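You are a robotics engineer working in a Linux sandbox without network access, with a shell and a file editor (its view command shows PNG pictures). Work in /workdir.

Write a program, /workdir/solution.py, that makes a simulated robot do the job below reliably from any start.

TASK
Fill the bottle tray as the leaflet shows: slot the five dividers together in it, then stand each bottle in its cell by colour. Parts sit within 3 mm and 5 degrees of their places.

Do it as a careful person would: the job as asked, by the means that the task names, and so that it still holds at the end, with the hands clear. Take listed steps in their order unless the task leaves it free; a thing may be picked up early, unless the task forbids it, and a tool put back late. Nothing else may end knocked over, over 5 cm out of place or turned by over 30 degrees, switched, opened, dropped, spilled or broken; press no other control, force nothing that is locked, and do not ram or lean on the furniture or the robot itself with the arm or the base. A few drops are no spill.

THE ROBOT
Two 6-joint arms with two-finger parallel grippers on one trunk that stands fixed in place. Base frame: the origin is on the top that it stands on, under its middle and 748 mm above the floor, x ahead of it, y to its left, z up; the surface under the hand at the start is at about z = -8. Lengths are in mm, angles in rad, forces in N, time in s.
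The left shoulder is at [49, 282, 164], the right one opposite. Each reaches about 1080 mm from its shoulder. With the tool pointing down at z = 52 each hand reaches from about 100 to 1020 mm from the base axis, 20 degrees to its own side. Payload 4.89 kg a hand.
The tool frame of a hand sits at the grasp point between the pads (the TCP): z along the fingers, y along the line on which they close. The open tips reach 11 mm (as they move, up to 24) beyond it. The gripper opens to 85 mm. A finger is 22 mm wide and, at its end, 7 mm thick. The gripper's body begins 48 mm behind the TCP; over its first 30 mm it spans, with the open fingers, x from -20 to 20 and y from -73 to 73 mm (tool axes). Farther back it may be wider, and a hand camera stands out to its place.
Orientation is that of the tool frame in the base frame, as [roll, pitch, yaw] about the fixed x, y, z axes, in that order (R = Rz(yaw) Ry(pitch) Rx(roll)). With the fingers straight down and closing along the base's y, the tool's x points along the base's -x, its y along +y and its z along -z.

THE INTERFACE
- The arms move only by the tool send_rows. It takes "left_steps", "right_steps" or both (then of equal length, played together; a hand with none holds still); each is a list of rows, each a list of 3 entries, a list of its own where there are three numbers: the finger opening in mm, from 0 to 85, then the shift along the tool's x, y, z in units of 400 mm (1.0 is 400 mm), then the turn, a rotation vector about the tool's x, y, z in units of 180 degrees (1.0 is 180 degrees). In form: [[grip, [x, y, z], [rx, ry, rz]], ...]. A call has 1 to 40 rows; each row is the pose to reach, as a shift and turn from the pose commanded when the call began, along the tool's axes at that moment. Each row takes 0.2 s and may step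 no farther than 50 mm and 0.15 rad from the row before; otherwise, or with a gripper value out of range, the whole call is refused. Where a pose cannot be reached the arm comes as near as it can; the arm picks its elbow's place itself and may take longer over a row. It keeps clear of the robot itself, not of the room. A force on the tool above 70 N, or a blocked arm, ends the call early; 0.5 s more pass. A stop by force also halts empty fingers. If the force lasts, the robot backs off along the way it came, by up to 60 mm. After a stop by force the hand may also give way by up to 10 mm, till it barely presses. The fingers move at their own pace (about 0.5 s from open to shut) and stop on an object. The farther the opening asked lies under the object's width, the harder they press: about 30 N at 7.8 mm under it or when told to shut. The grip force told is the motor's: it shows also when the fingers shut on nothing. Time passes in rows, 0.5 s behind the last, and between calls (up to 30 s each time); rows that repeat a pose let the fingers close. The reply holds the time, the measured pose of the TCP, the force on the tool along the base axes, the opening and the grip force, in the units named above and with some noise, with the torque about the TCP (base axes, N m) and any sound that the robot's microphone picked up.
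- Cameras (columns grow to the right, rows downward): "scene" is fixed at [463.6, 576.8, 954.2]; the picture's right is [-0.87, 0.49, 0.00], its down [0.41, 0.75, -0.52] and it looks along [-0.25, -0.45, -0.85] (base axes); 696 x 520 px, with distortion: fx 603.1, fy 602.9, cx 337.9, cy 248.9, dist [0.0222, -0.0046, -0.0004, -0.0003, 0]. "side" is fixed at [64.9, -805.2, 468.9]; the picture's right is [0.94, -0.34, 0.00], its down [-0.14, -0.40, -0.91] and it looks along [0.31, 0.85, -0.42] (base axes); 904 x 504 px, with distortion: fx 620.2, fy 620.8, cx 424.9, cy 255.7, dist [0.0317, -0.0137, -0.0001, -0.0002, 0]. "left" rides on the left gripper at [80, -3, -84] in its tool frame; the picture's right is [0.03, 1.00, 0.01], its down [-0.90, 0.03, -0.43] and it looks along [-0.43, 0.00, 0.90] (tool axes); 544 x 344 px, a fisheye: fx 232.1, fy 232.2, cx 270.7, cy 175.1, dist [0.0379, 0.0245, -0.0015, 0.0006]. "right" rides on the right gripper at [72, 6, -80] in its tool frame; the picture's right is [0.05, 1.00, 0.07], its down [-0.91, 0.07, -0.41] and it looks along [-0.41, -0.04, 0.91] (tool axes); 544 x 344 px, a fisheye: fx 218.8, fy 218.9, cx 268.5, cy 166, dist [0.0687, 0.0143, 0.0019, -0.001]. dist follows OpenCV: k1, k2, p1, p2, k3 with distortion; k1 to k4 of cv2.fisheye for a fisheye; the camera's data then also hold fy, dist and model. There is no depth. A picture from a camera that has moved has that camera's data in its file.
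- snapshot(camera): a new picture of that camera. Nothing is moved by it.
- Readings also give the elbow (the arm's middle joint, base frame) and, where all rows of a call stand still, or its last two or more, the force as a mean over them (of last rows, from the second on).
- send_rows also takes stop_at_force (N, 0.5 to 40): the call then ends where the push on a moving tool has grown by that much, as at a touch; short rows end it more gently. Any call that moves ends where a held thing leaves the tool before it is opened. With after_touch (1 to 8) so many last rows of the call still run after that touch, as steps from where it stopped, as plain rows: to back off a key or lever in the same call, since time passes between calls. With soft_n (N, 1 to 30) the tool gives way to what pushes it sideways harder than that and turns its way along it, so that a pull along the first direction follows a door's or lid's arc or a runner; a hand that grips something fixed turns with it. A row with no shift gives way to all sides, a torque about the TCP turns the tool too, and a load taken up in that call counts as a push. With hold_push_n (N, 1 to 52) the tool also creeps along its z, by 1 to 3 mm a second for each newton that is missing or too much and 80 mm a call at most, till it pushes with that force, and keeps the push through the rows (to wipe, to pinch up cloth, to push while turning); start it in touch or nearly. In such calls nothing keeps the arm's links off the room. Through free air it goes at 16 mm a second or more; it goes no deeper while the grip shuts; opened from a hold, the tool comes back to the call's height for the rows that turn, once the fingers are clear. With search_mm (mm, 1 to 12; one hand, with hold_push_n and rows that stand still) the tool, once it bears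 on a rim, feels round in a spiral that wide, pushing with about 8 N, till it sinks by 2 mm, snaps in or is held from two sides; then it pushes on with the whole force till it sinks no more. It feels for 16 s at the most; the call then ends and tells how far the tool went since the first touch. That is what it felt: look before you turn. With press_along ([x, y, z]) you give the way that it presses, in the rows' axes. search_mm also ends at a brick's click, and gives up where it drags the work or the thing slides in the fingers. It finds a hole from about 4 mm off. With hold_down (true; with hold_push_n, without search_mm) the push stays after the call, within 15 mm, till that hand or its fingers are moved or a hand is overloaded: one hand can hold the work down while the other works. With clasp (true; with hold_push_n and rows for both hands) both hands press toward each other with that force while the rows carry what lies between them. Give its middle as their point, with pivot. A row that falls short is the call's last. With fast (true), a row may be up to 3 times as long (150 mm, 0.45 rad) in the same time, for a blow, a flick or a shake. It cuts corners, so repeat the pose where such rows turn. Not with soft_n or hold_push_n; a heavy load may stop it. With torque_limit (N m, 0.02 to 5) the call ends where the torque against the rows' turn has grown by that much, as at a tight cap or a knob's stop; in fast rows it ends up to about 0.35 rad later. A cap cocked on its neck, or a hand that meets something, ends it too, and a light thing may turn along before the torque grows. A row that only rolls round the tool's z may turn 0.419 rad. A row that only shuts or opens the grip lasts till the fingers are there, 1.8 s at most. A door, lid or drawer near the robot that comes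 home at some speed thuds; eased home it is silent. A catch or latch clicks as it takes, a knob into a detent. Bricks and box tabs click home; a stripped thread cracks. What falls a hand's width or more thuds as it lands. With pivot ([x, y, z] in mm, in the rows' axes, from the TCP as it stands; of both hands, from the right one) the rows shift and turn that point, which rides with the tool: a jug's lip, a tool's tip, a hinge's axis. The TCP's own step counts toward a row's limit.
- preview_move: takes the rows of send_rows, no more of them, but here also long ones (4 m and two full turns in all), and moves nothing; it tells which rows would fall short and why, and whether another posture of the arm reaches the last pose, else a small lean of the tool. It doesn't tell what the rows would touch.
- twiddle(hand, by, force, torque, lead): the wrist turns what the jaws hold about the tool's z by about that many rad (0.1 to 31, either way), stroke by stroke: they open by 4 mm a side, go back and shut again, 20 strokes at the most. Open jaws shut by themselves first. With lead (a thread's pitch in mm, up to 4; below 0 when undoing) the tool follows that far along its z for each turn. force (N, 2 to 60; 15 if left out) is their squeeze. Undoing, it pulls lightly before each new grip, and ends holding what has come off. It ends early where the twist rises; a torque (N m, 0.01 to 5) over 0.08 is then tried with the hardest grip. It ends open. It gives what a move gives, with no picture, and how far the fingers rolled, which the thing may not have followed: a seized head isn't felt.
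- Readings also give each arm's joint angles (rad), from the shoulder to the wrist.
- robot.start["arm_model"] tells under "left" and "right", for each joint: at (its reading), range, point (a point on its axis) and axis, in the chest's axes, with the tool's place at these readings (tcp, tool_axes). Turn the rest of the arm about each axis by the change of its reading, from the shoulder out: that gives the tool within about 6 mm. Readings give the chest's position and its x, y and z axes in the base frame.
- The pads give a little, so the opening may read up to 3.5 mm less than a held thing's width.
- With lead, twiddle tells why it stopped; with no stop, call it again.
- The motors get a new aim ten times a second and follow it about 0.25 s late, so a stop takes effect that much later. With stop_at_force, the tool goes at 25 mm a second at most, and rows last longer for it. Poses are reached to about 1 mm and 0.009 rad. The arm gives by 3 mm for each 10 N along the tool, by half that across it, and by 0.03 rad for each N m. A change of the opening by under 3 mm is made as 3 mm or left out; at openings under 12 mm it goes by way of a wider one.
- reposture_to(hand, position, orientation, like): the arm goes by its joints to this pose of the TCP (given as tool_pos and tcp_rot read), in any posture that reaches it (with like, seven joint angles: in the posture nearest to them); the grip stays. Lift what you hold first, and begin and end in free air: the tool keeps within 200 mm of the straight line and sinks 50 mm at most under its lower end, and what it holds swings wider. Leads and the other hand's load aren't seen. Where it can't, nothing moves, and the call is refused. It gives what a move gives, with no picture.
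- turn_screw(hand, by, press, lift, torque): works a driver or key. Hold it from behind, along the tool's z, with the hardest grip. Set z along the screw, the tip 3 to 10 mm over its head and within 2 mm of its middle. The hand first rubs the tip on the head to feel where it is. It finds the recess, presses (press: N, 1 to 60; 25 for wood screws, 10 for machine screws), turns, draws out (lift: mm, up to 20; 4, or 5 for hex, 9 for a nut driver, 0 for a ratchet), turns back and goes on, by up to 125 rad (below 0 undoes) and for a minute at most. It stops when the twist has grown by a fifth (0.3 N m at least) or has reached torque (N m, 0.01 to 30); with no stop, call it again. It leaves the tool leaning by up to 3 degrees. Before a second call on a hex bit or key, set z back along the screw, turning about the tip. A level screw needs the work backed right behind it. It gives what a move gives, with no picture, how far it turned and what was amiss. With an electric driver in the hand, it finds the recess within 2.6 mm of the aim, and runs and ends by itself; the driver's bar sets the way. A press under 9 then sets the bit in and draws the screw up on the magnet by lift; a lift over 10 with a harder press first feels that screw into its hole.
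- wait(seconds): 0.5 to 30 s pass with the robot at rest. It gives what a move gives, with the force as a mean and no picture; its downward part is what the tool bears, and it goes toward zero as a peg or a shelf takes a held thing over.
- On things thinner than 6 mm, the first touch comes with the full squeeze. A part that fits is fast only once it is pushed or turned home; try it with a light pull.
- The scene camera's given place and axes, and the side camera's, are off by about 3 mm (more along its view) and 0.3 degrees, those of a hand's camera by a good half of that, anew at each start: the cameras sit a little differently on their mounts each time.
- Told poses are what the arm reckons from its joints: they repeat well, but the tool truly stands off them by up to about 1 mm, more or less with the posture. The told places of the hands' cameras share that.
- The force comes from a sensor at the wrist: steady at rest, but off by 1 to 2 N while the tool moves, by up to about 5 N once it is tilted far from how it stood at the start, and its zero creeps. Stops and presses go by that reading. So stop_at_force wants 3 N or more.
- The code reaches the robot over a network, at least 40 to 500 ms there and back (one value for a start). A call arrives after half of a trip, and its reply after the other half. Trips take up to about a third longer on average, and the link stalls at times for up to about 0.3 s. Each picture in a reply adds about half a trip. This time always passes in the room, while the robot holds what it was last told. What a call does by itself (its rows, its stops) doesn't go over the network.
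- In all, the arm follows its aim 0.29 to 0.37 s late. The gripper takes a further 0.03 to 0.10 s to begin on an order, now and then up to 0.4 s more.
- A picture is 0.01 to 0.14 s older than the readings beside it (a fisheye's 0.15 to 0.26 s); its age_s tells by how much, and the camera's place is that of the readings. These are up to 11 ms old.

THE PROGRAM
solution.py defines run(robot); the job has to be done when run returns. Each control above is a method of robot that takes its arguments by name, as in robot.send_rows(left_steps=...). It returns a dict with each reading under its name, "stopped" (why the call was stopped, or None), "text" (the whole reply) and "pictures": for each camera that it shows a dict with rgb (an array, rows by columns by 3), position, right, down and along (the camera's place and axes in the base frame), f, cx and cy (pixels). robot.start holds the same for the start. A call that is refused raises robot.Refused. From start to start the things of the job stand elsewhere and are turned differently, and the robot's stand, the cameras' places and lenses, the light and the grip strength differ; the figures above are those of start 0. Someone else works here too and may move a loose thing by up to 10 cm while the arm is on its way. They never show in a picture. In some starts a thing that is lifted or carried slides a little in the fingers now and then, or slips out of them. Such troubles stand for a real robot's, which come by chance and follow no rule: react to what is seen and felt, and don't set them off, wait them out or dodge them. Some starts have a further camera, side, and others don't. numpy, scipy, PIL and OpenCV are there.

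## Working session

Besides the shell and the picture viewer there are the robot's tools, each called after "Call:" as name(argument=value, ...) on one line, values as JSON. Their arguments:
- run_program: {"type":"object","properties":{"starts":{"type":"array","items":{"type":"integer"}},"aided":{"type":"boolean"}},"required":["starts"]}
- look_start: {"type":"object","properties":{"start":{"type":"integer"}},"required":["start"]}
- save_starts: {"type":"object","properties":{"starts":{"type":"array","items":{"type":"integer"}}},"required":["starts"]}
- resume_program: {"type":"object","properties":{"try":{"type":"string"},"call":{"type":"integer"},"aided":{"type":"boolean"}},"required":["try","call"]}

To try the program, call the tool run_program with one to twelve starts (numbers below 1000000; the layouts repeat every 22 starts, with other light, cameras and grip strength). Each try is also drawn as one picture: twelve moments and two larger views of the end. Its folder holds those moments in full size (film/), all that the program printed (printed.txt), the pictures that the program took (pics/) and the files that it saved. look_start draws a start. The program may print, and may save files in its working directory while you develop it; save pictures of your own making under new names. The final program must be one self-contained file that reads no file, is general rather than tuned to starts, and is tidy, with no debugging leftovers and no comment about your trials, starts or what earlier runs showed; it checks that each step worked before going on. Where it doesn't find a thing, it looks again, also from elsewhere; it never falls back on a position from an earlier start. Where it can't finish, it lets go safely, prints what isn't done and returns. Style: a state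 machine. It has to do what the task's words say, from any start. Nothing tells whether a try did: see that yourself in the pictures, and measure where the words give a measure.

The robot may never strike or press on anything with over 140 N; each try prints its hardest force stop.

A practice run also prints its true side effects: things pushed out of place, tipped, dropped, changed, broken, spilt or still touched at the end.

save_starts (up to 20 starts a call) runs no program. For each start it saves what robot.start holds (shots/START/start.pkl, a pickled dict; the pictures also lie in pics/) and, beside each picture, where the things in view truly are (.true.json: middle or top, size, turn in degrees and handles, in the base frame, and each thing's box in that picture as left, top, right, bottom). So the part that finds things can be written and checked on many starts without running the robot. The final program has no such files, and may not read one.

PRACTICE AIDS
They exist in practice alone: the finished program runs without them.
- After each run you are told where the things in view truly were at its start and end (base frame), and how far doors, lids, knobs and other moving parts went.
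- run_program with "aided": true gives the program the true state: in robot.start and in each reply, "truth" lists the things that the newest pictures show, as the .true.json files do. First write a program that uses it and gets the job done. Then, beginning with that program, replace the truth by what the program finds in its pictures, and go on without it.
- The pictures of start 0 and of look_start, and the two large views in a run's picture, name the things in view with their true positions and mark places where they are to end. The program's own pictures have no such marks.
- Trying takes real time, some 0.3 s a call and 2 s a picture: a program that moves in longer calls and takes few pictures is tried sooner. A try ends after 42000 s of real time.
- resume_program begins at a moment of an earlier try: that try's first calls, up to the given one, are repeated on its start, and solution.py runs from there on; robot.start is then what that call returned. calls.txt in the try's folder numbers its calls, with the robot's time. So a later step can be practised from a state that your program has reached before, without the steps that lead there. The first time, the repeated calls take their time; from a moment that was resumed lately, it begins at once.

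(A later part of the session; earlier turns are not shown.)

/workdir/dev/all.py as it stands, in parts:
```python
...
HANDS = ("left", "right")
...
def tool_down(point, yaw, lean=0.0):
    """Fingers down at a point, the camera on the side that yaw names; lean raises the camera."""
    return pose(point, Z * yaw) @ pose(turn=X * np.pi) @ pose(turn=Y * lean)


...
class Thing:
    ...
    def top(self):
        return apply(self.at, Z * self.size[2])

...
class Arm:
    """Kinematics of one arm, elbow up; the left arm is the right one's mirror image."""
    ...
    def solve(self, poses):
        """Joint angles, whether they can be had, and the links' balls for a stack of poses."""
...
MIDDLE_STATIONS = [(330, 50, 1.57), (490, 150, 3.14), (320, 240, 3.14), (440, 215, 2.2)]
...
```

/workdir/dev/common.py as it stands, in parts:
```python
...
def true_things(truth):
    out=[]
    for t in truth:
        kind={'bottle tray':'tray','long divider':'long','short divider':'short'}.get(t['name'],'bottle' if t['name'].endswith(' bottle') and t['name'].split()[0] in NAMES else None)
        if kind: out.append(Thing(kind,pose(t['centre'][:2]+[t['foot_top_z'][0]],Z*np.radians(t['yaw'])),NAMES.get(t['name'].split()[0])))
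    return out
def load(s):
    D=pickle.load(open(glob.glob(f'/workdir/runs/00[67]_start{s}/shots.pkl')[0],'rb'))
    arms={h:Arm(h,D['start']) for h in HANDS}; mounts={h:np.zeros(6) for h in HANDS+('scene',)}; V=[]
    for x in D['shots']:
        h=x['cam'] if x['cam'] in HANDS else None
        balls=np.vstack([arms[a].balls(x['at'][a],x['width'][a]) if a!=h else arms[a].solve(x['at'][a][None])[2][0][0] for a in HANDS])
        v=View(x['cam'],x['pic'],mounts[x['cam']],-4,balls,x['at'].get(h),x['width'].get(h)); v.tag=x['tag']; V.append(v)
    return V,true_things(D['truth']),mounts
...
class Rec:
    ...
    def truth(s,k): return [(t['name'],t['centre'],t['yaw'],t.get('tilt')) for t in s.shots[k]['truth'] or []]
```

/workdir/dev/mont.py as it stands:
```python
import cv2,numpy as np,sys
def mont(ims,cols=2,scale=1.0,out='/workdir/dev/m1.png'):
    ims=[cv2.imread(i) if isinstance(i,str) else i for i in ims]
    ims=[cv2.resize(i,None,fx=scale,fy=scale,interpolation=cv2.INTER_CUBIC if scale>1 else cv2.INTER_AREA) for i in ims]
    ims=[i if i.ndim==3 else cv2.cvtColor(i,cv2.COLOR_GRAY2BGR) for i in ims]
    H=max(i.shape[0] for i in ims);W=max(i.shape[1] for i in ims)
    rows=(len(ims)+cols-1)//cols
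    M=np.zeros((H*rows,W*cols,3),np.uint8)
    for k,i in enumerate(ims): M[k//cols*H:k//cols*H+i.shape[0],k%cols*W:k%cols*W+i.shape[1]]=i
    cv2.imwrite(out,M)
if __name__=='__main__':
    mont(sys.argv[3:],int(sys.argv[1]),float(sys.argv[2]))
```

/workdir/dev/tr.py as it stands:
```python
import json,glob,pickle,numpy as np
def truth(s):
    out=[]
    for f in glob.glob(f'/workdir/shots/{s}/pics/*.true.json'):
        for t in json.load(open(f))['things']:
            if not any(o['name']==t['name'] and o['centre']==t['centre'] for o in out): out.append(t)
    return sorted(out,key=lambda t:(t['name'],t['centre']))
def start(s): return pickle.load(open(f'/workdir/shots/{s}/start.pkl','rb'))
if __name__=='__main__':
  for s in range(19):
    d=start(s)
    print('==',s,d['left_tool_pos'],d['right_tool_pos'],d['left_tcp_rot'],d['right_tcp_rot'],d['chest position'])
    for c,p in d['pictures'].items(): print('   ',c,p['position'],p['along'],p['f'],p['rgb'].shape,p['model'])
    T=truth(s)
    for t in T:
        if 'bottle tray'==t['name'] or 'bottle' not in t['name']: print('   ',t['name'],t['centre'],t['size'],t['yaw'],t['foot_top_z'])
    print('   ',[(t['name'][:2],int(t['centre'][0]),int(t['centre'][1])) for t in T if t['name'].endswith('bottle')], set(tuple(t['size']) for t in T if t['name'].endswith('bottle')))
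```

Call:
run_program(starts=[440,441,442,443,444,446,447,448,450,451,452,459])

```text
start 440: the program ran to its end; ended at 774 s after 569 calls; force stops 0; side effects: none; picture: runs/032_start440/film.png
truly, at the start (base frame, mm): bottle tray middle [342.0, 88.0, 20.0], turned -79.0 degrees; long divider middle [262.0, 390.0, 32.0], turned 32.0 degrees; short divider middle [228.0, 454.0, 40.0], turned -147.0 degrees; short divider middle [247.0, 423.0, 40.0], turned -147.0 degrees; short divider middle [287.0, 363.0, 40.0], turned -147.0 degrees; short divider middle [306.0, 333.0, 40.0], turned -147.0 degrees; floor polish bottle middle [186.0, -134.0, 49.0], turned -2.0 degrees; floor polish bottle middle [322.0, -357.0, 49.0], turned -33.0 degrees; lemon oil bottle middle [231.0, -98.0, 49.0], turned 43.0 degrees; lemon oil bottle middle [339.0, -94.0, 49.0], turned -134.0 degrees; pine wash bottle middle [116.0, 30.0, 49.0], turned -14.0 degrees; pine wash bottle middle [189.0, -355.0, 49.0], turned -32.0 degrees; rinse aid bottle middle [366.0, -156.0, 49.0], turned 24.0 degrees; rinse aid bottle middle [515.0, -182.0, 49.0], turned 11.0 degrees; silver dip bottle middle [392.0, -227.0, 49.0], turned 101.0 degrees; silver dip bottle middle [476.0, -32.0, 49.0], turned 4.0 degrees
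truly, at the end (base frame, mm): bottle tray middle [342.0, 88.0, 20.0], turned -79.0 degrees; long divider middle [342.0, 88.0, 28.0], turned 101.0 degrees; short divider middle [328.0, 159.0, 36.0], turned 11.0 degrees; short divider middle [337.0, 112.0, 36.0], turned -168.0 degrees; short divider middle [346.0, 65.0, 36.0], turned -169.0 degrees; short divider middle [356.0, 18.0, 36.0], turned -169.0 degrees; floor polish bottle middle [299.0, 178.0, 53.0], turned 9.0 degrees; floor polish bottle middle [347.0, 188.0, 53.0], turned 46.0 degrees; lemon oil bottle middle [357.0, 140.0, 53.0], turned 54.0 degrees; lemon oil bottle middle [309.0, 131.0, 53.0], turned -100.0 degrees; pine wash bottle middle [318.0, 85.0, 53.0], turned 20.0 degrees; pine wash bottle middle [365.0, 93.0, 53.0], turned 1.0 degrees; rinse aid bottle middle [375.0, 46.0, 53.0], turned 58.0 degrees; rinse aid bottle middle [328.0, 36.0, 53.0], turned 45.0 degrees; silver dip bottle middle [384.0, 0.0, 53.0], turned 135.0 degrees; silver dip bottle middle [337.0, -9.0, 53.0], turned 16.0 degrees
The tray is filled.

start 441: the program ran to its end; ended at 892 s after 559 calls; force stops 0; side effects: none; picture: runs/032_start441/film.png
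truly, at the start (base frame, mm): bottle tray middle [231.0, 122.0, 17.0], turned -46.0 degrees; long divider middle [300.0, 412.0, 29.0], turned -26.0 degrees; short divider middle [331.0, 477.0, 37.0], turned 154.0 degrees; short divider middle [316.0, 445.0, 37.0], turned 154.0 degrees; short divider middle [285.0, 380.0, 37.0], turned 154.0 degrees; short divider middle [269.0, 347.0, 37.0], turned 154.0 degrees; floor polish bottle middle [485.0, -180.0, 46.0], turned -178.0 degrees; floor polish bottle middle [375.0, -194.0, 46.0], turned -72.0 degrees; lemon oil bottle middle [256.0, -180.0, 46.0], turned -18.0 degrees; lemon oil bottle middle [458.0, -52.0, 46.0], turned -12.0 degrees; pine wash bottle middle [314.0, -289.0, 46.0], turned 25.0 degrees; pine wash bottle middle [177.0, -281.0, 46.0], turned -8.0 degrees; rinse aid bottle middle [303.0, -33.0, 46.0], turned -40.0 degrees; rinse aid bottle middle [429.0, -129.0, 46.0], turned -28.0 degrees; silver dip bottle middle [451.0, -279.0, 46.0], turned 25.0 degrees; silver dip bottle middle [222.0, -133.0, 46.0], turned 131.0 degrees
truly, at the end (base frame, mm): bottle tray middle [232.0, 120.0, 17.0], turned -46.0 degrees; long divider middle [232.0, 120.0, 25.0], turned -46.0 degrees; short divider middle [282.0, 68.0, 33.0], turned 44.0 degrees; short divider middle [249.0, 103.0, 33.0], turned 44.0 degrees; short divider middle [215.0, 137.0, 33.0], turned 44.0 degrees; short divider middle [182.0, 172.0, 33.0], turned 45.0 degrees; floor polish bottle middle [147.0, 174.0, 50.0], turned -134.0 degrees; floor polish bottle middle [182.0, 207.0, 50.0], turned -5.0 degrees; lemon oil bottle middle [217.0, 171.0, 50.0], turned 3.0 degrees; lemon oil bottle middle [182.0, 139.0, 50.0], turned 31.0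 degrees; pine wash bottle middle [215.0, 103.0, 50.0], turned 92.0 degrees; pine wash bottle middle [251.0, 138.0, 50.0], turned 36.0 degrees; rinse aid bottle middle [283.0, 102.0, 50.0], turned -18.0 degrees; rinse aid bottle middle [248.0, 69.0, 50.0], turned 16.0 degrees; silver dip bottle middle [282.0, 36.0, 50.0], turned 69.0 degrees; silver dip bottle middle [318.0, 68.0, 50.0], turned 152.0 degrees
The tray is filled.

start 442: the program ran to its end; ended at 814 s after 601 calls; force stops 0; side effects: none; picture: runs/032_start442/film.png
truly, at the start (base frame, mm): bottle tray middle [290.0, 118.0, 22.0], turned 21.0 degrees; long divider middle [431.0, 359.0, 34.0], turned -31.0 degrees; short divider middle [486.0, 410.0, 42.0], turned 149.0 degrees; short divider middle [468.0, 379.0, 42.0], turned -31.0 degrees; short divider middle [431.0, 317.0, 42.0], turned 149.0 degrees; short divider middle [413.0, 286.0, 42.0], turned 150.0 degrees; floor polish bottle middle [477.0, -196.0, 51.0], turned -38.0 degrees; floor polish bottle middle [147.0, -305.0, 51.0], turned -131.0 degrees; lemon oil bottle middle [291.0, -44.0, 51.0], turned -113.0 degrees; lemon oil bottle middle [483.0, 25.0, 51.0], turned 97.0 degrees; pine wash bottle middle [202.0, -281.0, 51.0], turned 74.0 degrees; pine wash bottle middle [147.0, -138.0, 51.0], turned -16.0 degrees; rinse aid bottle middle [235.0, -174.0, 51.0], turned -62.0 degrees; rinse aid bottle middle [492.0, -95.0, 51.0], turned 10.0 degrees; silver dip bottle middle [342.0, -222.0, 51.0], turned 97.0 degrees; silver dip bottle middle [418.0, -270.0, 51.0], turned 25.0 degrees
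truly, at the end (base frame, mm): bottle tray middle [290.0, 116.0, 22.0], turned 22.0 degrees; long divider middle [291.0, 115.0, 30.0], turned 22.0 degrees; short divider middle [224.0, 89.0, 38.0], turned 111.0 degrees; short divider middle [268.0, 106.0, 38.0], turned -69.0 degrees; short divider middle [313.0, 124.0, 38.0], turned 111.0 degrees; short divider middle [357.0, 142.0, 38.0], turned 112.0 degrees; floor polish bottle middle [371.0, 174.0, 55.0], turned 6.0 degrees; floor polish bottle middle [389.0, 129.0, 55.0], turned -132.0 degrees; lemon oil bottle middle [345.0, 111.0, 55.0], turned -114.0 degrees; lemon oil bottle middle [327.0, 154.0, 55.0], turned 96.0 degrees; pine wash bottle middle [298.0, 93.0, 55.0], turned 119.0 degrees; pine wash bottle middle [283.0, 137.0, 55.0], turned 6.0 degrees; rinse aid bottle middle [254.0, 77.0, 55.0], turned -41.0 degrees; rinse aid bottle middle [237.0, 119.0, 55.0], turned 55.0 degrees; silver dip bottle middle [212.0, 57.0, 55.0], turned 142.0 degrees; silver dip bottle middle [192.0, 103.0, 55.0], turned 91.0 degrees
The tray is filled.

start 443: the program ran to its end; ended at 921 s after 578 calls; force stops 0; side effects: none; picture: runs/032_start443/film.png
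truly, at the start (base frame, mm): bottle tray middle [261.0, 9.0, 19.0], turned -153.0 degrees; long divider middle [254.0, 258.0, 31.0], turned 44.0 degrees; short divider middle [204.0, 310.0, 39.0], turned -136.0 degrees; short divider middle [229.0, 284.0, 39.0], turned -136.0 degrees; short divider middle [279.0, 232.0, 39.0], turned -136.0 degrees; short divider middle [304.0, 206.0, 39.0], turned -136.0 degrees; floor polish bottle middle [439.0, 5.0, 48.0], turned -16.0 degrees; floor polish bottle middle [171.0, -171.0, 48.0], turned 98.0 degrees; lemon oil bottle middle [412.0, -396.0, 48.0], turned 169.0 degrees; lemon oil bottle middle [360.0, -281.0, 48.0], turned -12.0 degrees; pine wash bottle middle [163.0, -252.0, 48.0], turned 162.0 degrees; pine wash bottle middle [249.0, -139.0, 48.0], turned -19.0 degrees; rinse aid bottle middle [438.0, -106.0, 48.0], turned 46.0 degrees; rinse aid bottle middle [303.0, -274.0, 48.0], turned 6.0 degrees; silver dip bottle middle [352.0, -89.0, 48.0], turned 18.0 degrees; silver dip bottle middle [508.0, -184.0, 48.0], turned 163.0 degrees
truly, at the end (base frame, mm): bottle tray middle [264.0, 7.0, 19.0], turned -153.0 degrees; long divider middle [264.0, 7.0, 27.0], turned 27.0 degrees; short divider middle [328.0, 40.0, 35.0], turned -63.0 degrees; short divider middle [285.0, 18.0, 35.0], turned -63.0 degrees; short divider middle [242.0, -4.0, 35.0], turned 117.0 degrees; short divider middle [200.0, -25.0, 35.0], turned 117.0 degrees; floor polish bottle middle [339.0, 73.0, 52.0], turned -12.0 degrees; floor polish bottle middle [360.0, 30.0, 52.0], turned 103.0 degrees; lemon oil bottle middle [296.0, 52.0, 52.0], turned -119.0 degrees; lemon oil bottle middle [317.0, 8.0, 52.0], turned 37.0 degrees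; pine wash bottle middle [274.0, -15.0, 52.0], turned 169.0 degrees; pine wash bottle middle [252.0, 29.0, 52.0], turned 8.0 degrees; rinse aid bottle middle [209.0, 7.0, 52.0], turned 73.0 degrees; rinse aid bottle middle [231.0, -35.0, 52.0], turned 56.0 degrees; silver dip bottle middle [190.0, -57.0, 52.0], turned 45.0 degrees; silver dip bottle middle [168.0, -14.0, 52.0], turned -148.0 degrees
carry: stopped in row 3 (right hand): the held thing left the tool; the commanded pose is now the measured one
The tray is filled.

start 444: the program ran to its end; ended at 999 s after 548 calls; force stops 0; side effects: none; picture: runs/032_start444/film.png
truly, at the start (base frame, mm): bottle tray middle [280.0, 155.0, 21.0], turned 154.0 degrees; long divider middle [313.0, 385.0, 33.0], turned -22.0 degrees; short divider middle [340.0, 451.0, 41.0], turned 158.0 degrees; short divider middle [327.0, 418.0, 41.0], turned 158.0 degrees; short divider middle [300.0, 351.0, 41.0], turned 158.0 degrees; short divider middle [286.0, 318.0, 41.0], turned -21.0 degrees; floor polish bottle middle [368.0, -230.0, 50.0], turned -10.0 degrees; floor polish bottle middle [216.0, 28.0, 50.0], turned 61.0 degrees; lemon oil bottle middle [193.0, -46.0, 50.0], turned -103.0 degrees; lemon oil bottle middle [443.0, 29.0, 50.0], turned -154.0 degrees; pine wash bottle middle [421.0, -72.0, 50.0], turned 1.0 degrees; pine wash bottle middle [52.0, -165.0, 50.0], turned 133.0 degrees; rinse aid bottle middle [171.0, -291.0, 50.0], turned -66.0 degrees; rinse aid bottle middle [189.0, -149.0, 50.0], turned -11.0 degrees; silver dip bottle middle [321.0, -30.0, 50.0], turned 9.0 degrees; silver dip bottle middle [368.0, -156.0, 50.0], turned 134.0 degrees
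truly, at the end (base frame, mm): bottle tray middle [282.0, 156.0, 21.0], turned 155.0 degrees; long divider middle [282.0, 156.0, 29.0], turned -25.0 degrees; short divider middle [347.0, 125.0, 37.0], turned 65.0 degrees; short divider middle [304.0, 145.0, 37.0], turned 65.0 degrees; short divider middle [261.0, 166.0, 37.0], turned 65.0 degrees; short divider middle [217.0, 187.0, 37.0], turned -115.0 degrees; floor polish bottle middle [204.0, 219.0, 54.0], turned 55.0 degrees; floor polish bottle middle [185.0, 175.0, 54.0], turned 80.0 degrees; lemon oil bottle middle [250.0, 197.0, 54.0], turned -106.0 degrees; lemon oil bottle middle [228.0, 154.0, 54.0], turned -157.0 degrees; pine wash bottle middle [272.0, 134.0, 54.0], turned 21.0 degrees; pine wash bottle middle [291.0, 177.0, 54.0], turned 130.0 degrees; rinse aid bottle middle [337.0, 156.0, 54.0], turned -43.0 degrees; rinse aid bottle middle [316.0, 114.0, 54.0], turned 8.0 degrees; silver dip bottle middle [359.0, 92.0, 54.0], turned 6.0 degrees; silver dip bottle middle [380.0, 136.0, 54.0], turned 153.0 degrees
The tray is filled.

start 446: the program ran to its end; ended at 891 s after 596 calls; force stops 0; side effects: none; picture: runs/032_start446/film.png
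truly, at the start (base frame, mm): bottle tray middle [299.0, 44.0, 23.0], turned -87.0 degrees; long divider middle [283.0, 299.0, 35.0], turned -35.0 degrees; short divider middle [324.0, 358.0, 43.0], turned 145.0 degrees; short divider middle [303.0, 329.0, 43.0], turned 145.0 degrees; short divider middle [262.0, 269.0, 43.0], turned 145.0 degrees; short divider middle [242.0, 240.0, 43.0], turned 145.0 degrees; floor polish bottle middle [362.0, -138.0, 52.0], turned 8.0 degrees; floor polish bottle middle [216.0, -152.0, 52.0], turned 123.0 degrees; lemon oil bottle middle [437.0, -62.0, 52.0], turned -51.0 degrees; lemon oil bottle middle [292.0, -122.0, 52.0], turned -18.0 degrees; pine wash bottle middle [256.0, -288.0, 52.0], turned -147.0 degrees; pine wash bottle middle [294.0, -187.0, 52.0], turned 101.0 degrees; rinse aid bottle middle [363.0, -239.0, 52.0], turned 175.0 degrees; rinse aid bottle middle [109.0, -177.0, 52.0], turned 73.0 degrees; silver dip bottle middle [130.0, -308.0, 52.0], turned 107.0 degrees; silver dip bottle middle [337.0, -427.0, 52.0], turned 123.0 degrees
truly, at the end (base frame, mm): bottle tray middle [299.0, 41.0, 23.0], turned -87.0 degrees; long divider middle [299.0, 41.0, 31.0], turned -87.0 degrees; short divider middle [303.0, -31.0, 39.0], turned -177.0 degrees; short divider middle [301.0, 17.0, 39.0], turned -177.0 degrees; short divider middle [295.0, 113.0, 39.0], turned 3.0 degrees; short divider middle [298.0, 65.0, 39.0], turned 3.0 degrees; floor polish bottle middle [270.0, 137.0, 56.0], turned 34.0 degrees; floor polish bottle middle [318.0, 139.0, 56.0], turned 148.0 degrees; lemon oil bottle middle [273.0, 89.0, 56.0], turned -25.0 degrees; lemon oil bottle middle [321.0, 90.0, 56.0], turned 8.0 degrees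; pine wash bottle middle [322.0, 42.0, 56.0], turned -99.0 degrees; pine wash bottle middle [274.0, 39.0, 56.0], turned 126.0 degrees; rinse aid bottle middle [279.0, -9.0, 56.0], turned -137.0 degrees; rinse aid bottle middle [326.0, -4.0, 56.0], turned 54.0 degrees; silver dip bottle middle [279.0, -55.0, 56.0], turned -143.0 degrees; silver dip bottle middle [328.0, -53.0, 56.0], turned -166.0 degrees
survey: stopped in row 6 (right hand): the arm was blocked; the commanded pose is now the measured one
The tray is filled.

start 447: the program ran to its end; ended at 948 s after 584 calls; force stops 0; side effects: none; picture: runs/032_start447/film.png
truly, at the start (base frame, mm): bottle tray middle [280.0, -126.0, 15.0], turned 12.0 degrees; long divider middle [374.0, 190.0, 27.0], turned 10.0 degrees; short divider middle [361.0, 261.0, 35.0], turned -170.0 degrees; short divider middle [367.0, 226.0, 35.0], turned -170.0 degrees; short divider middle [380.0, 155.0, 35.0], turned -170.0 degrees; short divider middle [386.0, 119.0, 35.0], turned -170.0 degrees; floor polish bottle middle [475.0, -253.0, 44.0], turned -62.0 degrees; floor polish bottle middle [278.0, -470.0, 44.0], turned 23.0 degrees; lemon oil bottle middle [550.0, -385.0, 44.0], turned 145.0 degrees; lemon oil bottle middle [326.0, -222.0, 44.0], turned 113.0 degrees; pine wash bottle middle [452.0, -163.0, 44.0], turned 24.0 degrees; pine wash bottle middle [281.0, -373.0, 44.0], turned 32.0 degrees; rinse aid bottle middle [162.0, -310.0, 44.0], turned 122.0 degrees; rinse aid bottle middle [276.0, -539.0, 44.0], turned -27.0 degrees; silver dip bottle middle [400.0, -279.0, 44.0], turned 89.0 degrees; silver dip bottle middle [127.0, -191.0, 44.0], turned 16.0 degrees
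truly, at the end (base frame, mm): bottle tray middle [281.0, -129.0, 15.0], turned 13.0 degrees; long divider middle [281.0, -129.0, 23.0], turned 13.0 degrees; short divider middle [351.0, -113.0, 31.0], turned 103.0 degrees; short divider middle [304.0, -124.0, 31.0], turned 103.0 degrees; short divider middle [257.0, -134.0, 31.0], turned 103.0 degrees; short divider middle [211.0, -145.0, 31.0], turned 103.0 degrees; floor polish bottle middle [370.0, -84.0, 48.0], turned -27.0 degrees; floor polish bottle middle [380.0, -130.0, 48.0], turned 104.0 degrees; lemon oil bottle middle [322.0, -94.0, 48.0], turned -157.0 degrees; lemon oil bottle middle [333.0, -141.0, 48.0], turned 126.0 degrees; pine wash bottle middle [275.0, -106.0, 48.0], turned 59.0 degrees; pine wash bottle middle [285.0, -152.0, 48.0], turned 90.0 degrees; rinse aid bottle middle [238.0, -162.0, 48.0], turned 134.0 degrees; rinse aid bottle middle [228.0, -117.0, 48.0], turned 75.0 degrees; silver dip bottle middle [182.0, -126.0, 48.0], turned 124.0 degrees; silver dip bottle middle [194.0, -173.0, 48.0], turned 6.0 degrees
The tray is filled.

start 448: the program ran to its end; ended at 828 s after 537 calls; force stops 0; side effects: none; picture: runs/032_start448/film.png
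truly, at the start (base frame, mm): bottle tray middle [226.0, 80.0, 13.0], turned 176.0 degrees; long divider middle [329.0, 308.0, 25.0], turned -18.0 degrees; short divider middle [351.0, 377.0, 33.0], turned 162.0 degrees; short divider middle [340.0, 342.0, 33.0], turned 162.0 degrees; short divider middle [318.0, 274.0, 33.0], turned 162.0 degrees; short divider middle [307.0, 240.0, 33.0], turned 162.0 degrees; floor polish bottle middle [283.0, -282.0, 42.0], turned -1.0 degrees; floor polish bottle middle [241.0, -36.0, 42.0], turned -71.0 degrees; lemon oil bottle middle [390.0, -177.0, 42.0], turned -22.0 degrees; lemon oil bottle middle [488.0, -174.0, 42.0], turned 1.0 degrees; pine wash bottle middle [303.0, -107.0, 42.0], turned -84.0 degrees; pine wash bottle middle [158.0, -313.0, 42.0], turned -92.0 degrees; rinse aid bottle middle [424.0, 14.0, 42.0], turned 29.0 degrees; rinse aid bottle middle [416.0, -61.0, 42.0], turned 45.0 degrees; silver dip bottle middle [121.0, -67.0, 42.0], turned 22.0 degrees; silver dip bottle middle [178.0, -177.0, 42.0], turned -5.0 degrees
truly, at the end (base frame, mm): bottle tray middle [227.0, 77.0, 13.0], turned 175.0 degrees; long divider middle [227.0, 77.0, 21.0], turned -4.0 degrees; short divider middle [203.0, 79.0, 29.0], turned 86.0 degrees; short divider middle [155.0, 83.0, 29.0], turned 85.0 degrees; short divider middle [251.0, 75.0, 29.0], turned 85.0 degrees; short divider middle [298.0, 72.0, 29.0], turned 85.0 degrees; floor polish bottle middle [133.0, 109.0, 46.0], turned 62.0 degrees; floor polish bottle middle [129.0, 61.0, 46.0], turned -53.0 degrees; lemon oil bottle middle [181.0, 105.0, 46.0], turned 19.0 degrees; lemon oil bottle middle [177.0, 57.0, 46.0], turned 41.0 degrees; pine wash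 bottle middle [226.0, 53.0, 46.0], turned -66.0 degrees; pine wash bottle middle [228.0, 101.0, 46.0], turned -52.0 degrees; rinse aid bottle middle [272.0, 49.0, 46.0], turned 24.0 degrees; rinse aid bottle middle [276.0, 97.0, 46.0], turned 63.0 degrees; silver dip bottle middle [320.0, 46.0, 46.0], turned 17.0 degrees; silver dip bottle middle [326.0, 94.0, 46.0], turned 13.0 degrees
The tray is filled.

start 450: the program ran to its end; ended at 756 s after 546 calls; force stops 0; side effects: none; picture: runs/032_start450/film.png
truly, at the start (base frame, mm): bottle tray middle [266.0, 131.0, 19.0], turned -95.0 degrees; long divider middle [294.0, 427.0, 31.0], turned -24.0 degrees; short divider middle [322.0, 493.0, 39.0], turned 156.0 degrees; short divider middle [308.0, 460.0, 39.0], turned 156.0 degrees; short divider middle [279.0, 394.0, 39.0], turned 156.0 degrees; short divider middle [265.0, 361.0, 39.0], turned 156.0 degrees; floor polish bottle middle [329.0, -211.0, 48.0], turned -177.0 degrees; floor polish bottle middle [253.0, -45.0, 48.0], turned -162.0 degrees; lemon oil bottle middle [406.0, -215.0, 48.0], turned 120.0 degrees; lemon oil bottle middle [134.0, -157.0, 48.0], turned -79.0 degrees; pine wash bottle middle [228.0, -106.0, 48.0], turned -163.0 degrees; pine wash bottle middle [133.0, -12.0, 48.0], turned -10.0 degrees; rinse aid bottle middle [557.0, -27.0, 48.0], turned 134.0 degrees; rinse aid bottle middle [370.0, 74.0, 48.0], turned -148.0 degrees; silver dip bottle middle [384.0, -152.0, 48.0], turned 14.0 degrees; silver dip bottle middle [389.0, -291.0, 48.0], turned -109.0 degrees
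truly, at the end (base frame, mm): bottle tray middle [266.0, 130.0, 19.0], turned -95.0 degrees; long divider middle [266.0, 130.0, 27.0], turned -95.0 degrees; short divider middle [260.0, 58.0, 35.0], turned -5.0 degrees; short divider middle [264.0, 106.0, 35.0], turned 175.0 degrees; short divider middle [268.0, 154.0, 35.0], turned -5.0 degrees; short divider middle [272.0, 202.0, 35.0], turned -5.0 degrees; floor polish bottle middle [299.0, 225.0, 52.0], turned -137.0 degrees; floor polish bottle middle [250.0, 230.0, 52.0], turned -144.0 degrees; lemon oil bottle middle [247.0, 180.0, 52.0], turned 161.0 degrees; lemon oil bottle middle [294.0, 178.0, 52.0], turned -61.0 degrees; pine wash bottle middle [290.0, 130.0, 52.0], turned -146.0 degrees; pine wash bottle middle [242.0, 133.0, 52.0], turned -15.0 degrees; rinse aid bottle middle [237.0, 84.0, 52.0], turned 150.0 degrees; rinse aid bottle middle [285.0, 80.0, 52.0], turned -152.0 degrees; silver dip bottle middle [234.0, 38.0, 52.0], turned 31.0 degrees; silver dip bottle middle [283.0, 33.0, 52.0], turned -69.0 degrees
The tray is filled.

start 451: the program ran to its end; ended at 835 s after 545 calls; force stops 0; side effects: none; picture: runs/032_start451/film.png
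truly, at the start (base frame, mm): bottle tray middle [256.0, 18.0, 15.0], turned 8.0 degrees; long divider middle [225.0, 244.0, 27.0], turned 43.0 degrees; short divider middle [177.0, 297.0, 35.0], turned -137.0 degrees; short divider middle [201.0, 271.0, 35.0], turned -137.0 degrees; short divider middle [250.0, 218.0, 35.0], turned -137.0 degrees; short divider middle [274.0, 191.0, 35.0], turned -137.0 degrees; floor polish bottle middle [399.0, -324.0, 44.0], turned -41.0 degrees; floor polish bottle middle [489.0, 15.0, 44.0], turned 143.0 degrees; lemon oil bottle middle [269.0, -280.0, 44.0], turned -53.0 degrees; lemon oil bottle middle [209.0, -286.0, 44.0], turned 16.0 degrees; pine wash bottle middle [604.0, -119.0, 44.0], turned -16.0 degrees; pine wash bottle middle [504.0, -146.0, 44.0], turned -7.0 degrees; rinse aid bottle middle [414.0, -201.0, 44.0], turned 5.0 degrees; rinse aid bottle middle [432.0, -113.0, 44.0], turned 45.0 degrees; silver dip bottle middle [374.0, -128.0, 44.0], turned -4.0 degrees; silver dip bottle middle [255.0, -149.0, 44.0], turned 9.0 degrees
truly, at the end (base frame, mm): bottle tray middle [259.0, 18.0, 15.0], turned 8.0 degrees; long divider middle [259.0, 18.0, 23.0], turned 8.0 degrees; short divider middle [330.0, 28.0, 31.0], turned -82.0 degrees; short divider middle [282.0, 21.0, 32.0], turned -82.0 degrees; short divider middle [235.0, 14.0, 32.0], turned 98.0 degrees; short divider middle [187.0, 7.0, 31.0], turned 98.0 degrees; floor polish bottle middle [359.0, 7.0, 48.0], turned 12.0 degrees; floor polish bottle middle [352.0, 54.0, 48.0], turned 128.0 degrees; lemon oil bottle middle [303.0, 49.0, 48.0], turned -22.0 degrees; lemon oil bottle middle [310.0, 0.0, 48.0], turned 68.0 degrees; pine wash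 bottle middle [254.0, 41.0, 48.0], turned 15.0 degrees; pine wash bottle middle [261.0, -5.0, 48.0], turned 24.0 degrees; rinse aid bottle middle [214.0, -13.0, 48.0], turned 38.0 degrees; rinse aid bottle middle [207.0, 35.0, 48.0], turned 76.0 degrees; silver dip bottle middle [161.0, 28.0, 48.0], turned 26.0 degrees; silver dip bottle middle [168.0, -19.0, 48.0], turned 40.0 degrees
The tray is filled.

start 452: the program ran to its end; ended at 769 s after 543 calls; force stops 0; side effects: none; picture: runs/032_start452/film.png
truly, at the start (base frame, mm): bottle tray middle [256.0, 85.0, 19.0], turned -93.0 degrees; long divider middle [301.0, 351.0, 31.0], turned -15.0 degrees; short divider middle [319.0, 421.0, 39.0], turned 166.0 degrees; short divider middle [310.0, 386.0, 39.0], turned 165.0 degrees; short divider middle [292.0, 316.0, 39.0], turned 165.0 degrees; short divider middle [283.0, 281.0, 39.0], turned 165.0 degrees; floor polish bottle middle [462.0, -236.0, 48.0], turned -38.0 degrees; floor polish bottle middle [404.0, -198.0, 48.0], turned 13.0 degrees; lemon oil bottle middle [490.0, -101.0, 48.0], turned -148.0 degrees; lemon oil bottle middle [127.0, -136.0, 48.0], turned -174.0 degrees; pine wash bottle middle [404.0, -132.0, 48.0], turned -94.0 degrees; pine wash bottle middle [446.0, -28.0, 48.0], turned 116.0 degrees; rinse aid bottle middle [276.0, -288.0, 48.0], turned -102.0 degrees; rinse aid bottle middle [253.0, -108.0, 48.0], turned -110.0 degrees; silver dip bottle middle [122.0, -51.0, 48.0], turned 67.0 degrees; silver dip bottle middle [325.0, -209.0, 48.0], turned 7.0 degrees
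truly, at the end (base frame, mm): bottle tray middle [257.0, 81.0, 19.0], turned -93.0 degrees; long divider middle [257.0, 81.0, 27.0], turned -93.0 degrees; short divider middle [255.0, 57.0, 35.0], turned 177.0 degrees; short divider middle [260.0, 153.0, 35.0], turned -3.0 degrees; short divider middle [258.0, 105.0, 35.0], turned -3.0 degrees; short divider middle [253.0, 9.0, 35.0], turned -2.0 degrees; floor polish bottle middle [237.0, 179.0, 52.0], turned 5.0 degrees; floor polish bottle middle [287.0, 177.0, 52.0], turned 54.0 degrees; lemon oil bottle middle [235.0, 131.0, 52.0], turned -105.0 degrees; lemon oil bottle middle [283.0, 129.0, 52.0], turned -176.0 degrees; pine wash bottle middle [281.0, 80.0, 52.0], turned -75.0 degrees; pine wash bottle middle [232.0, 83.0, 52.0], turned 136.0 degrees; rinse aid bottle middle [280.0, 32.0, 52.0], turned -60.0 degrees; rinse aid bottle middle [230.0, 35.0, 52.0], turned -90.0 degrees; silver dip bottle middle [229.0, -14.0, 52.0], turned 65.0 degrees; silver dip bottle middle [278.0, -14.0, 52.0], turned 27.0 degrees
The tray is filled.

start 459: the program ran to its end; ended at 984 s after 638 calls; force stops 0; side effects: none; picture: runs/032_start459/film.png
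truly, at the start (base frame, mm): bottle tray middle [207.0, 91.0, 18.0], turned -87.0 degrees; long divider middle [240.0, 369.0, 30.0], turned 33.0 degrees; short divider middle [201.0, 429.0, 38.0], turned -147.0 degrees; short divider middle [220.0, 399.0, 38.0], turned -147.0 degrees; short divider middle [259.0, 338.0, 38.0], turned -147.0 degrees; short divider middle [278.0, 308.0, 38.0], turned -147.0 degrees; floor polish bottle middle [336.0, -77.0, 47.0], turned 3.0 degrees; floor polish bottle middle [397.0, -158.0, 47.0], turned 26.0 degrees; lemon oil bottle middle [275.0, -245.0, 47.0], turned 85.0 degrees; lemon oil bottle middle [66.0, -120.0, 47.0], turned 7.0 degrees; pine wash bottle middle [223.0, -290.0, 47.0], turned -5.0 degrees; pine wash bottle middle [255.0, -146.0, 47.0], turned 138.0 degrees; rinse aid bottle middle [342.0, -334.0, 47.0], turned -150.0 degrees; rinse aid bottle middle [436.0, -222.0, 47.0], turned 168.0 degrees; silver dip bottle middle [362.0, 34.0, 47.0], turned 69.0 degrees; silver dip bottle middle [339.0, -184.0, 47.0], turned 2.0 degrees
truly, at the end (base frame, mm): bottle tray middle [157.0, 119.0, 18.0], turned -89.0 degrees; long divider middle [157.0, 119.0, 26.0], turned 91.0 degrees; short divider middle [155.0, 191.0, 34.0], turned -179.0 degrees; short divider middle [156.0, 143.0, 34.0], turned -179.0 degrees; short divider middle [157.0, 95.0, 34.0], turned -179.0 degrees; short divider middle [158.0, 48.0, 34.0], turned -179.0 degrees; floor polish bottle middle [131.0, 215.0, 51.0], turned 75.0 degrees; floor polish bottle middle [179.0, 216.0, 51.0], turned 72.0 degrees; lemon oil bottle middle [180.0, 168.0, 51.0], turned 130.0 degrees; lemon oil bottle middle [132.0, 167.0, 51.0], turned 8.0 degrees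; pine wash bottle middle [181.0, 121.0, 51.0], turned 64.0 degrees; pine wash bottle middle [133.0, 119.0, 51.0], turned 161.0 degrees; rinse aid bottle middle [181.0, 71.0, 51.0], turned -82.0 degrees; rinse aid bottle middle [134.0, 69.0, 51.0], turned -146.0 degrees; silver dip bottle middle [134.0, 21.0, 51.0], turned 47.0 degrees; silver dip bottle middle [183.0, 24.0, 51.0], turned 48.0 degrees
feel: the tray's floor was not felt where it was seen
put_down: the red bottle had to be put down
The tray is filled.
```

```bash
cd /workdir && head -24 runs/032_start446/calls.txt; ls runs/032_start446/pics | head -24 | tr '\n' ' '; ls runs/032_start446/film | tr '\n' ' '
```

```text
1 1.8 s send_rows
2 3.6 s send_rows
3 3.8 s preview_move
4 7.6 s send_rows
5 7.7 s snapshot
6 8.0 s preview_move
7 11.7 s send_rows
8 11.8 s snapshot
9 12.1 s preview_move
10 14.0 s send_rows
11 15.0 s send_rows
12 16.2 s send_rows
13 16.4 s preview_move
14 20.0 s send_rows
15 20.2 s snapshot
16 20.4 s preview_move
17 24.1 s send_rows
18 24.2 s snapshot
19 24.5 s preview_move
20 26.7 s send_rows
21 26.9 s snapshot
22 27.2 s preview_move
23 29.9 s send_rows
24 30.0 s snapshot
000_left.json 000_left.png 000_right.json 000_right.png 000_scene.json 000_scene.png 000_side.json 000_side.png 006_left.json 006_left.png 009_left.json 009_left.png 018_left.json 018_left.png 021_left.json 021_left.png 025_left.json 025_left.png 028_left.json 028_left.png 032_right.json 032_right.png 035_right.json 035_right.png 00_0s.png 01_27s.png 02_74s.png 03_103s.png 04_159s.png 05_201s.png 06_293s.png 07_366s.png 08_515s.png 09_643s.png 10_833s.png 11_891s.png 
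```

View /workdir/runs/032_start446/film.png

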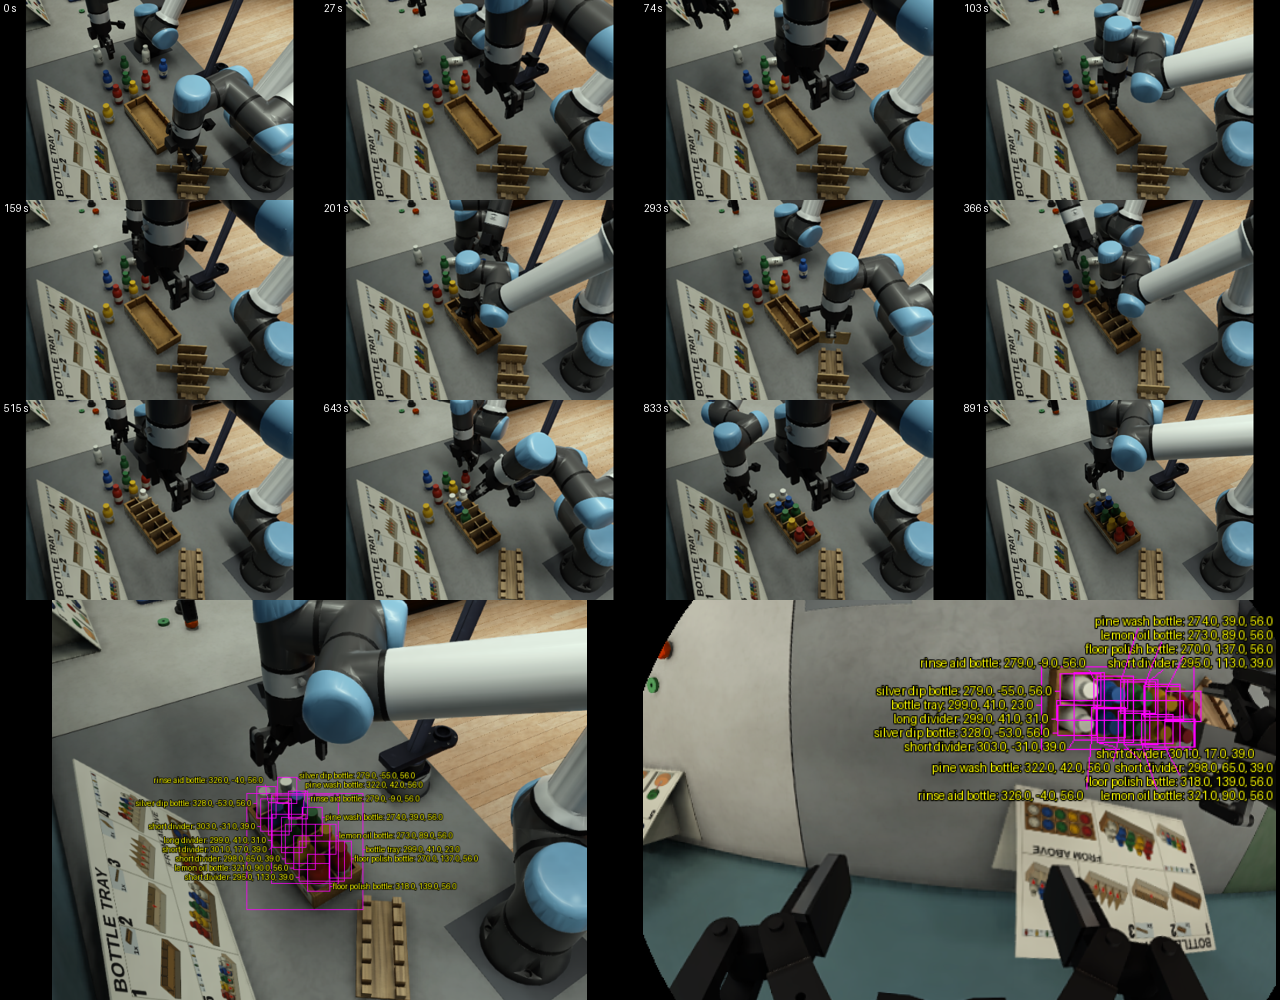

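Call:
save_starts(starts=[446,459])

```text
shots/446: start.pkl, pics/000_scene.true.json, pics/000_right.true.json, pics/000_left.true.json, pics/000_side.true.json
shots/459: start.pkl, pics/000_scene.true.json, pics/000_right.true.json, pics/000_left.true.json, pics/000_side.true.json
```

```bash
cd /workdir/dev && cat > t_sh.py <<'E'
from common import *
import tr,os
S=sorted(map(int,os.listdir('/workdir/shots')),key=lambda s:(s%22,s))
for s in S:
    st=tr.start(s); T=true_things(tr.truth(s)); A=Arm('right',st); h=st['right_joint angles'][0]
    near=[(int(np.hypot(*(t.middle-A.base)[:2])),round(float(np.arctan2(*(t.middle-A.base)[1::-1])-np.pi/2),2),int(t.top[2])) for t in T if t.kind=='bottle' and np.hypot(*(t.middle-A.base)[:2])<235]
    if near and (s<22 or s%22==6): print(s%22,s,'heading',h,st['left_joint angles'][0],np.array(st['right_tool_pos']).astype(int),near)
H=np.array([[tr.start(s)[h+'_joint angles'][0] for h in HANDS] for s in S if s%22!=9]); print(np.percentile(H,[0,5,25,50,75,95,100],axis=0).T)
P=np.array([tr.start(s)['right_tool_pos']+tr.start(s)['left_tool_pos'] for s in S if s%22!=9]); print(P.min(0),P.max(0))
A=Arm('right',tr.start(6)); print([A.solve(tool_down((x,-y,365),-yaw)[None])[0][0] for x,y,yaw in MIDDLE_STATIONS])
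for s in (9,31,185,207): print(tr.start(s)['left_tool_pos'],tr.start(s)['right_tool_pos'],tr.start(s)['left_joint angles'],tr.start(s)['right_joint angles'])
E
python t_sh.py
```

```text
0 0 heading 0.134 0.082 [ 514 -223  313] [(144, -1.1, 96)]
1 1 heading 0.255 -0.112 [ 539 -156  352] [(181, -0.7, 103)]
2 2 heading -0.007 0.094 [ 565 -288  276] [(144, -0.65, 99), (198, -0.8, 99)]
3 3 heading -0.016 0.195 [ 595 -294  311] [(197, -0.55, 96)]
4 4 heading 0.171 0.049 [ 523 -203  351] [(170, -0.71, 104)]
5 5 heading -0.463 0.667 [ 479 -479  341] [(163, -1.22, 101), (227, -2.04, 102)]
6 6 heading 0.211 0.358 [ 315 -228  227] [(132, -0.56, 103)]
6 314 heading 0.082 0.4 [ 399 -257  326] [(130, -0.56, 96)]
6 336 heading 0.216 0.412 [ 315 -226  271] [(130, -0.56, 101)]
6 358 heading 0.089 0.414 [ 400 -255  349] [(130, -0.56, 99)]
6 446 heading 0.0 0.0 [ 327 -285  168] [(131, -0.56, 103)]
7 7 heading -0.106 0.565 [ 241 -304  336] [(223, -1.8, 96), (226, -1.36, 96), (150, -0.75, 96)]
8 8 heading 0.07 0.244 [ 499 -255  315] [(144, -0.74, 98)]
11 11 heading -0.22 0.572 [ 537 -388  265] [(200, -0.84, 96)]
13 13 heading -0.105 0.572 [ 355 -315  341] [(144, -1.53, 102), (139, -0.75, 102)]
14 14 heading -0.157 -0.702 [ 549 -361  291] [(215, -1.38, 102)]
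15 15 heading 0.005 0.059 [ 655 -283  283] [(218, -0.3, 103), (223, -1.17, 103)]
16 16 heading -0.22 0.216 [ 558 -394  263] [(224, 0.16, 101), (185, -0.91, 100), (210, -1.33, 100)]
17 17 heading -0.188 0.391 [ 434 -355  318] [(170, -0.71, 103), (204, -1.42, 103)]
18 18 heading -0.11 0.349 [ 610 -345  290] [(211, -1.32, 100)]
20 20 heading -0.237 0.408 [ 590 -410  284] [(179, -1.42, 96), (184, -1.0, 96)]
21 21 heading -0.333 0.546 [ 398 -395  253] [(183, -0.81, 97)]
[[-0.7  -0.12  0.12  0.22  0.37  0.57  0.73]
 [-0.48 -0.34 -0.17 -0.    0.08  0.27  0.35]]
[ 241.3 -533.8  168.2  327.   -52.   168. ] [ 678.1 -100.8  353.3  687.4  551.6  382.2]
[array([ 0.64, -0.13,  1.64,  1.52,  1.57, -0.93]), array([ 0.29, -0.  ,  1.53,  1.52,  1.57,  0.29]), array([ 0.17, -0.49,  1.89,  1.4 ,  1.57,  0.17]), array([ 0.18, -0.19,  1.7 ,  1.51,  1.57, -0.76])]
[207.7, 914.1, 339.2] [473.7, 29.5, 309.6] [-1.543, 0.014, 0.0, 1.576, 1.592, 1.571, -1.543] [0.606, 0.248, 0.0, 1.384, 1.634, 1.571, 0.606]
[207.9, 918.9, 266.5] [473.2, 37.7, 272.8] [-1.545, 0.044, 0.0, 1.733, 1.778, 1.571, -1.545] [0.618, 0.272, 0.0, 1.449, 1.721, 1.571, 0.618]
[207.0, 924.0, 268.4] [551.9, 101.5, 245.9] [-1.546, 0.056, 0.0, 1.716, 1.772, 1.571, -1.546] [0.627, 0.529, 0.0, 1.152, 1.681, 1.571, 0.627]
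[208.2, 918.9, 348.2] [472.4, 46.0, 282.8] [-1.543, 0.026, 0.0, 1.541, 1.567, 1.571, -1.545] [0.63, 0.283, 0.0, 1.408, 1.691, 1.571, 0.63]
```

```bash
cd /workdir/dev && cat mont.py; python - <<'E'
import json,cv2,numpy as np
from mont import mont
d='/workdir/runs/032_start446/pics/'; ims=[]
for n in ('000_scene','000_side','006_left','009_left','018_left','021_left'):
    j=json.load(open(d+n+'.json')); print(n,j['position']); im=cv2.imread(d+n+'.png'); ims.append(cv2.resize(im[::-1,::-1] if 'left' in n else im,(680,430)))
mont(ims,2,1)
E
```

```text
import cv2,numpy as np,sys
def mont(ims,cols=2,scale=1.0,out='/workdir/dev/m1.png'):
    ims=[cv2.imread(i) if isinstance(i,str) else i for i in ims]
    ims=[cv2.resize(i,None,fx=scale,fy=scale,interpolation=cv2.INTER_CUBIC if scale>1 else cv2.INTER_AREA) for i in ims]
    ims=[i if i.ndim==3 else cv2.cvtColor(i,cv2.COLOR_GRAY2BGR) for i in ims]
    H=max(i.shape[0] for i in ims);W=max(i.shape[1] for i in ims)
    rows=(len(ims)+cols-1)//cols
    M=np.zeros((H*rows,W*cols,3),np.uint8)
    for k,i in enumerate(ims): M[k//cols*H:k//cols*H+i.shape[0],k%cols*W:k%cols*W+i.shape[1]]=i
    cv2.imwrite(out,M)
if __name__=='__main__':
    mont(sys.argv[3:],int(sys.argv[1]),float(sys.argv[2]))
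000_scene [558.7, 541.8, 819.9]
000_side [-39.9, 772.0, 466.6]
006_left [331.0, 129.1, 446.1]
009_left [410.5, 150.3, 446.3]
018_left [333.1, 128.3, 446.9]
021_left [412.3, 150.2, 446.7]
```

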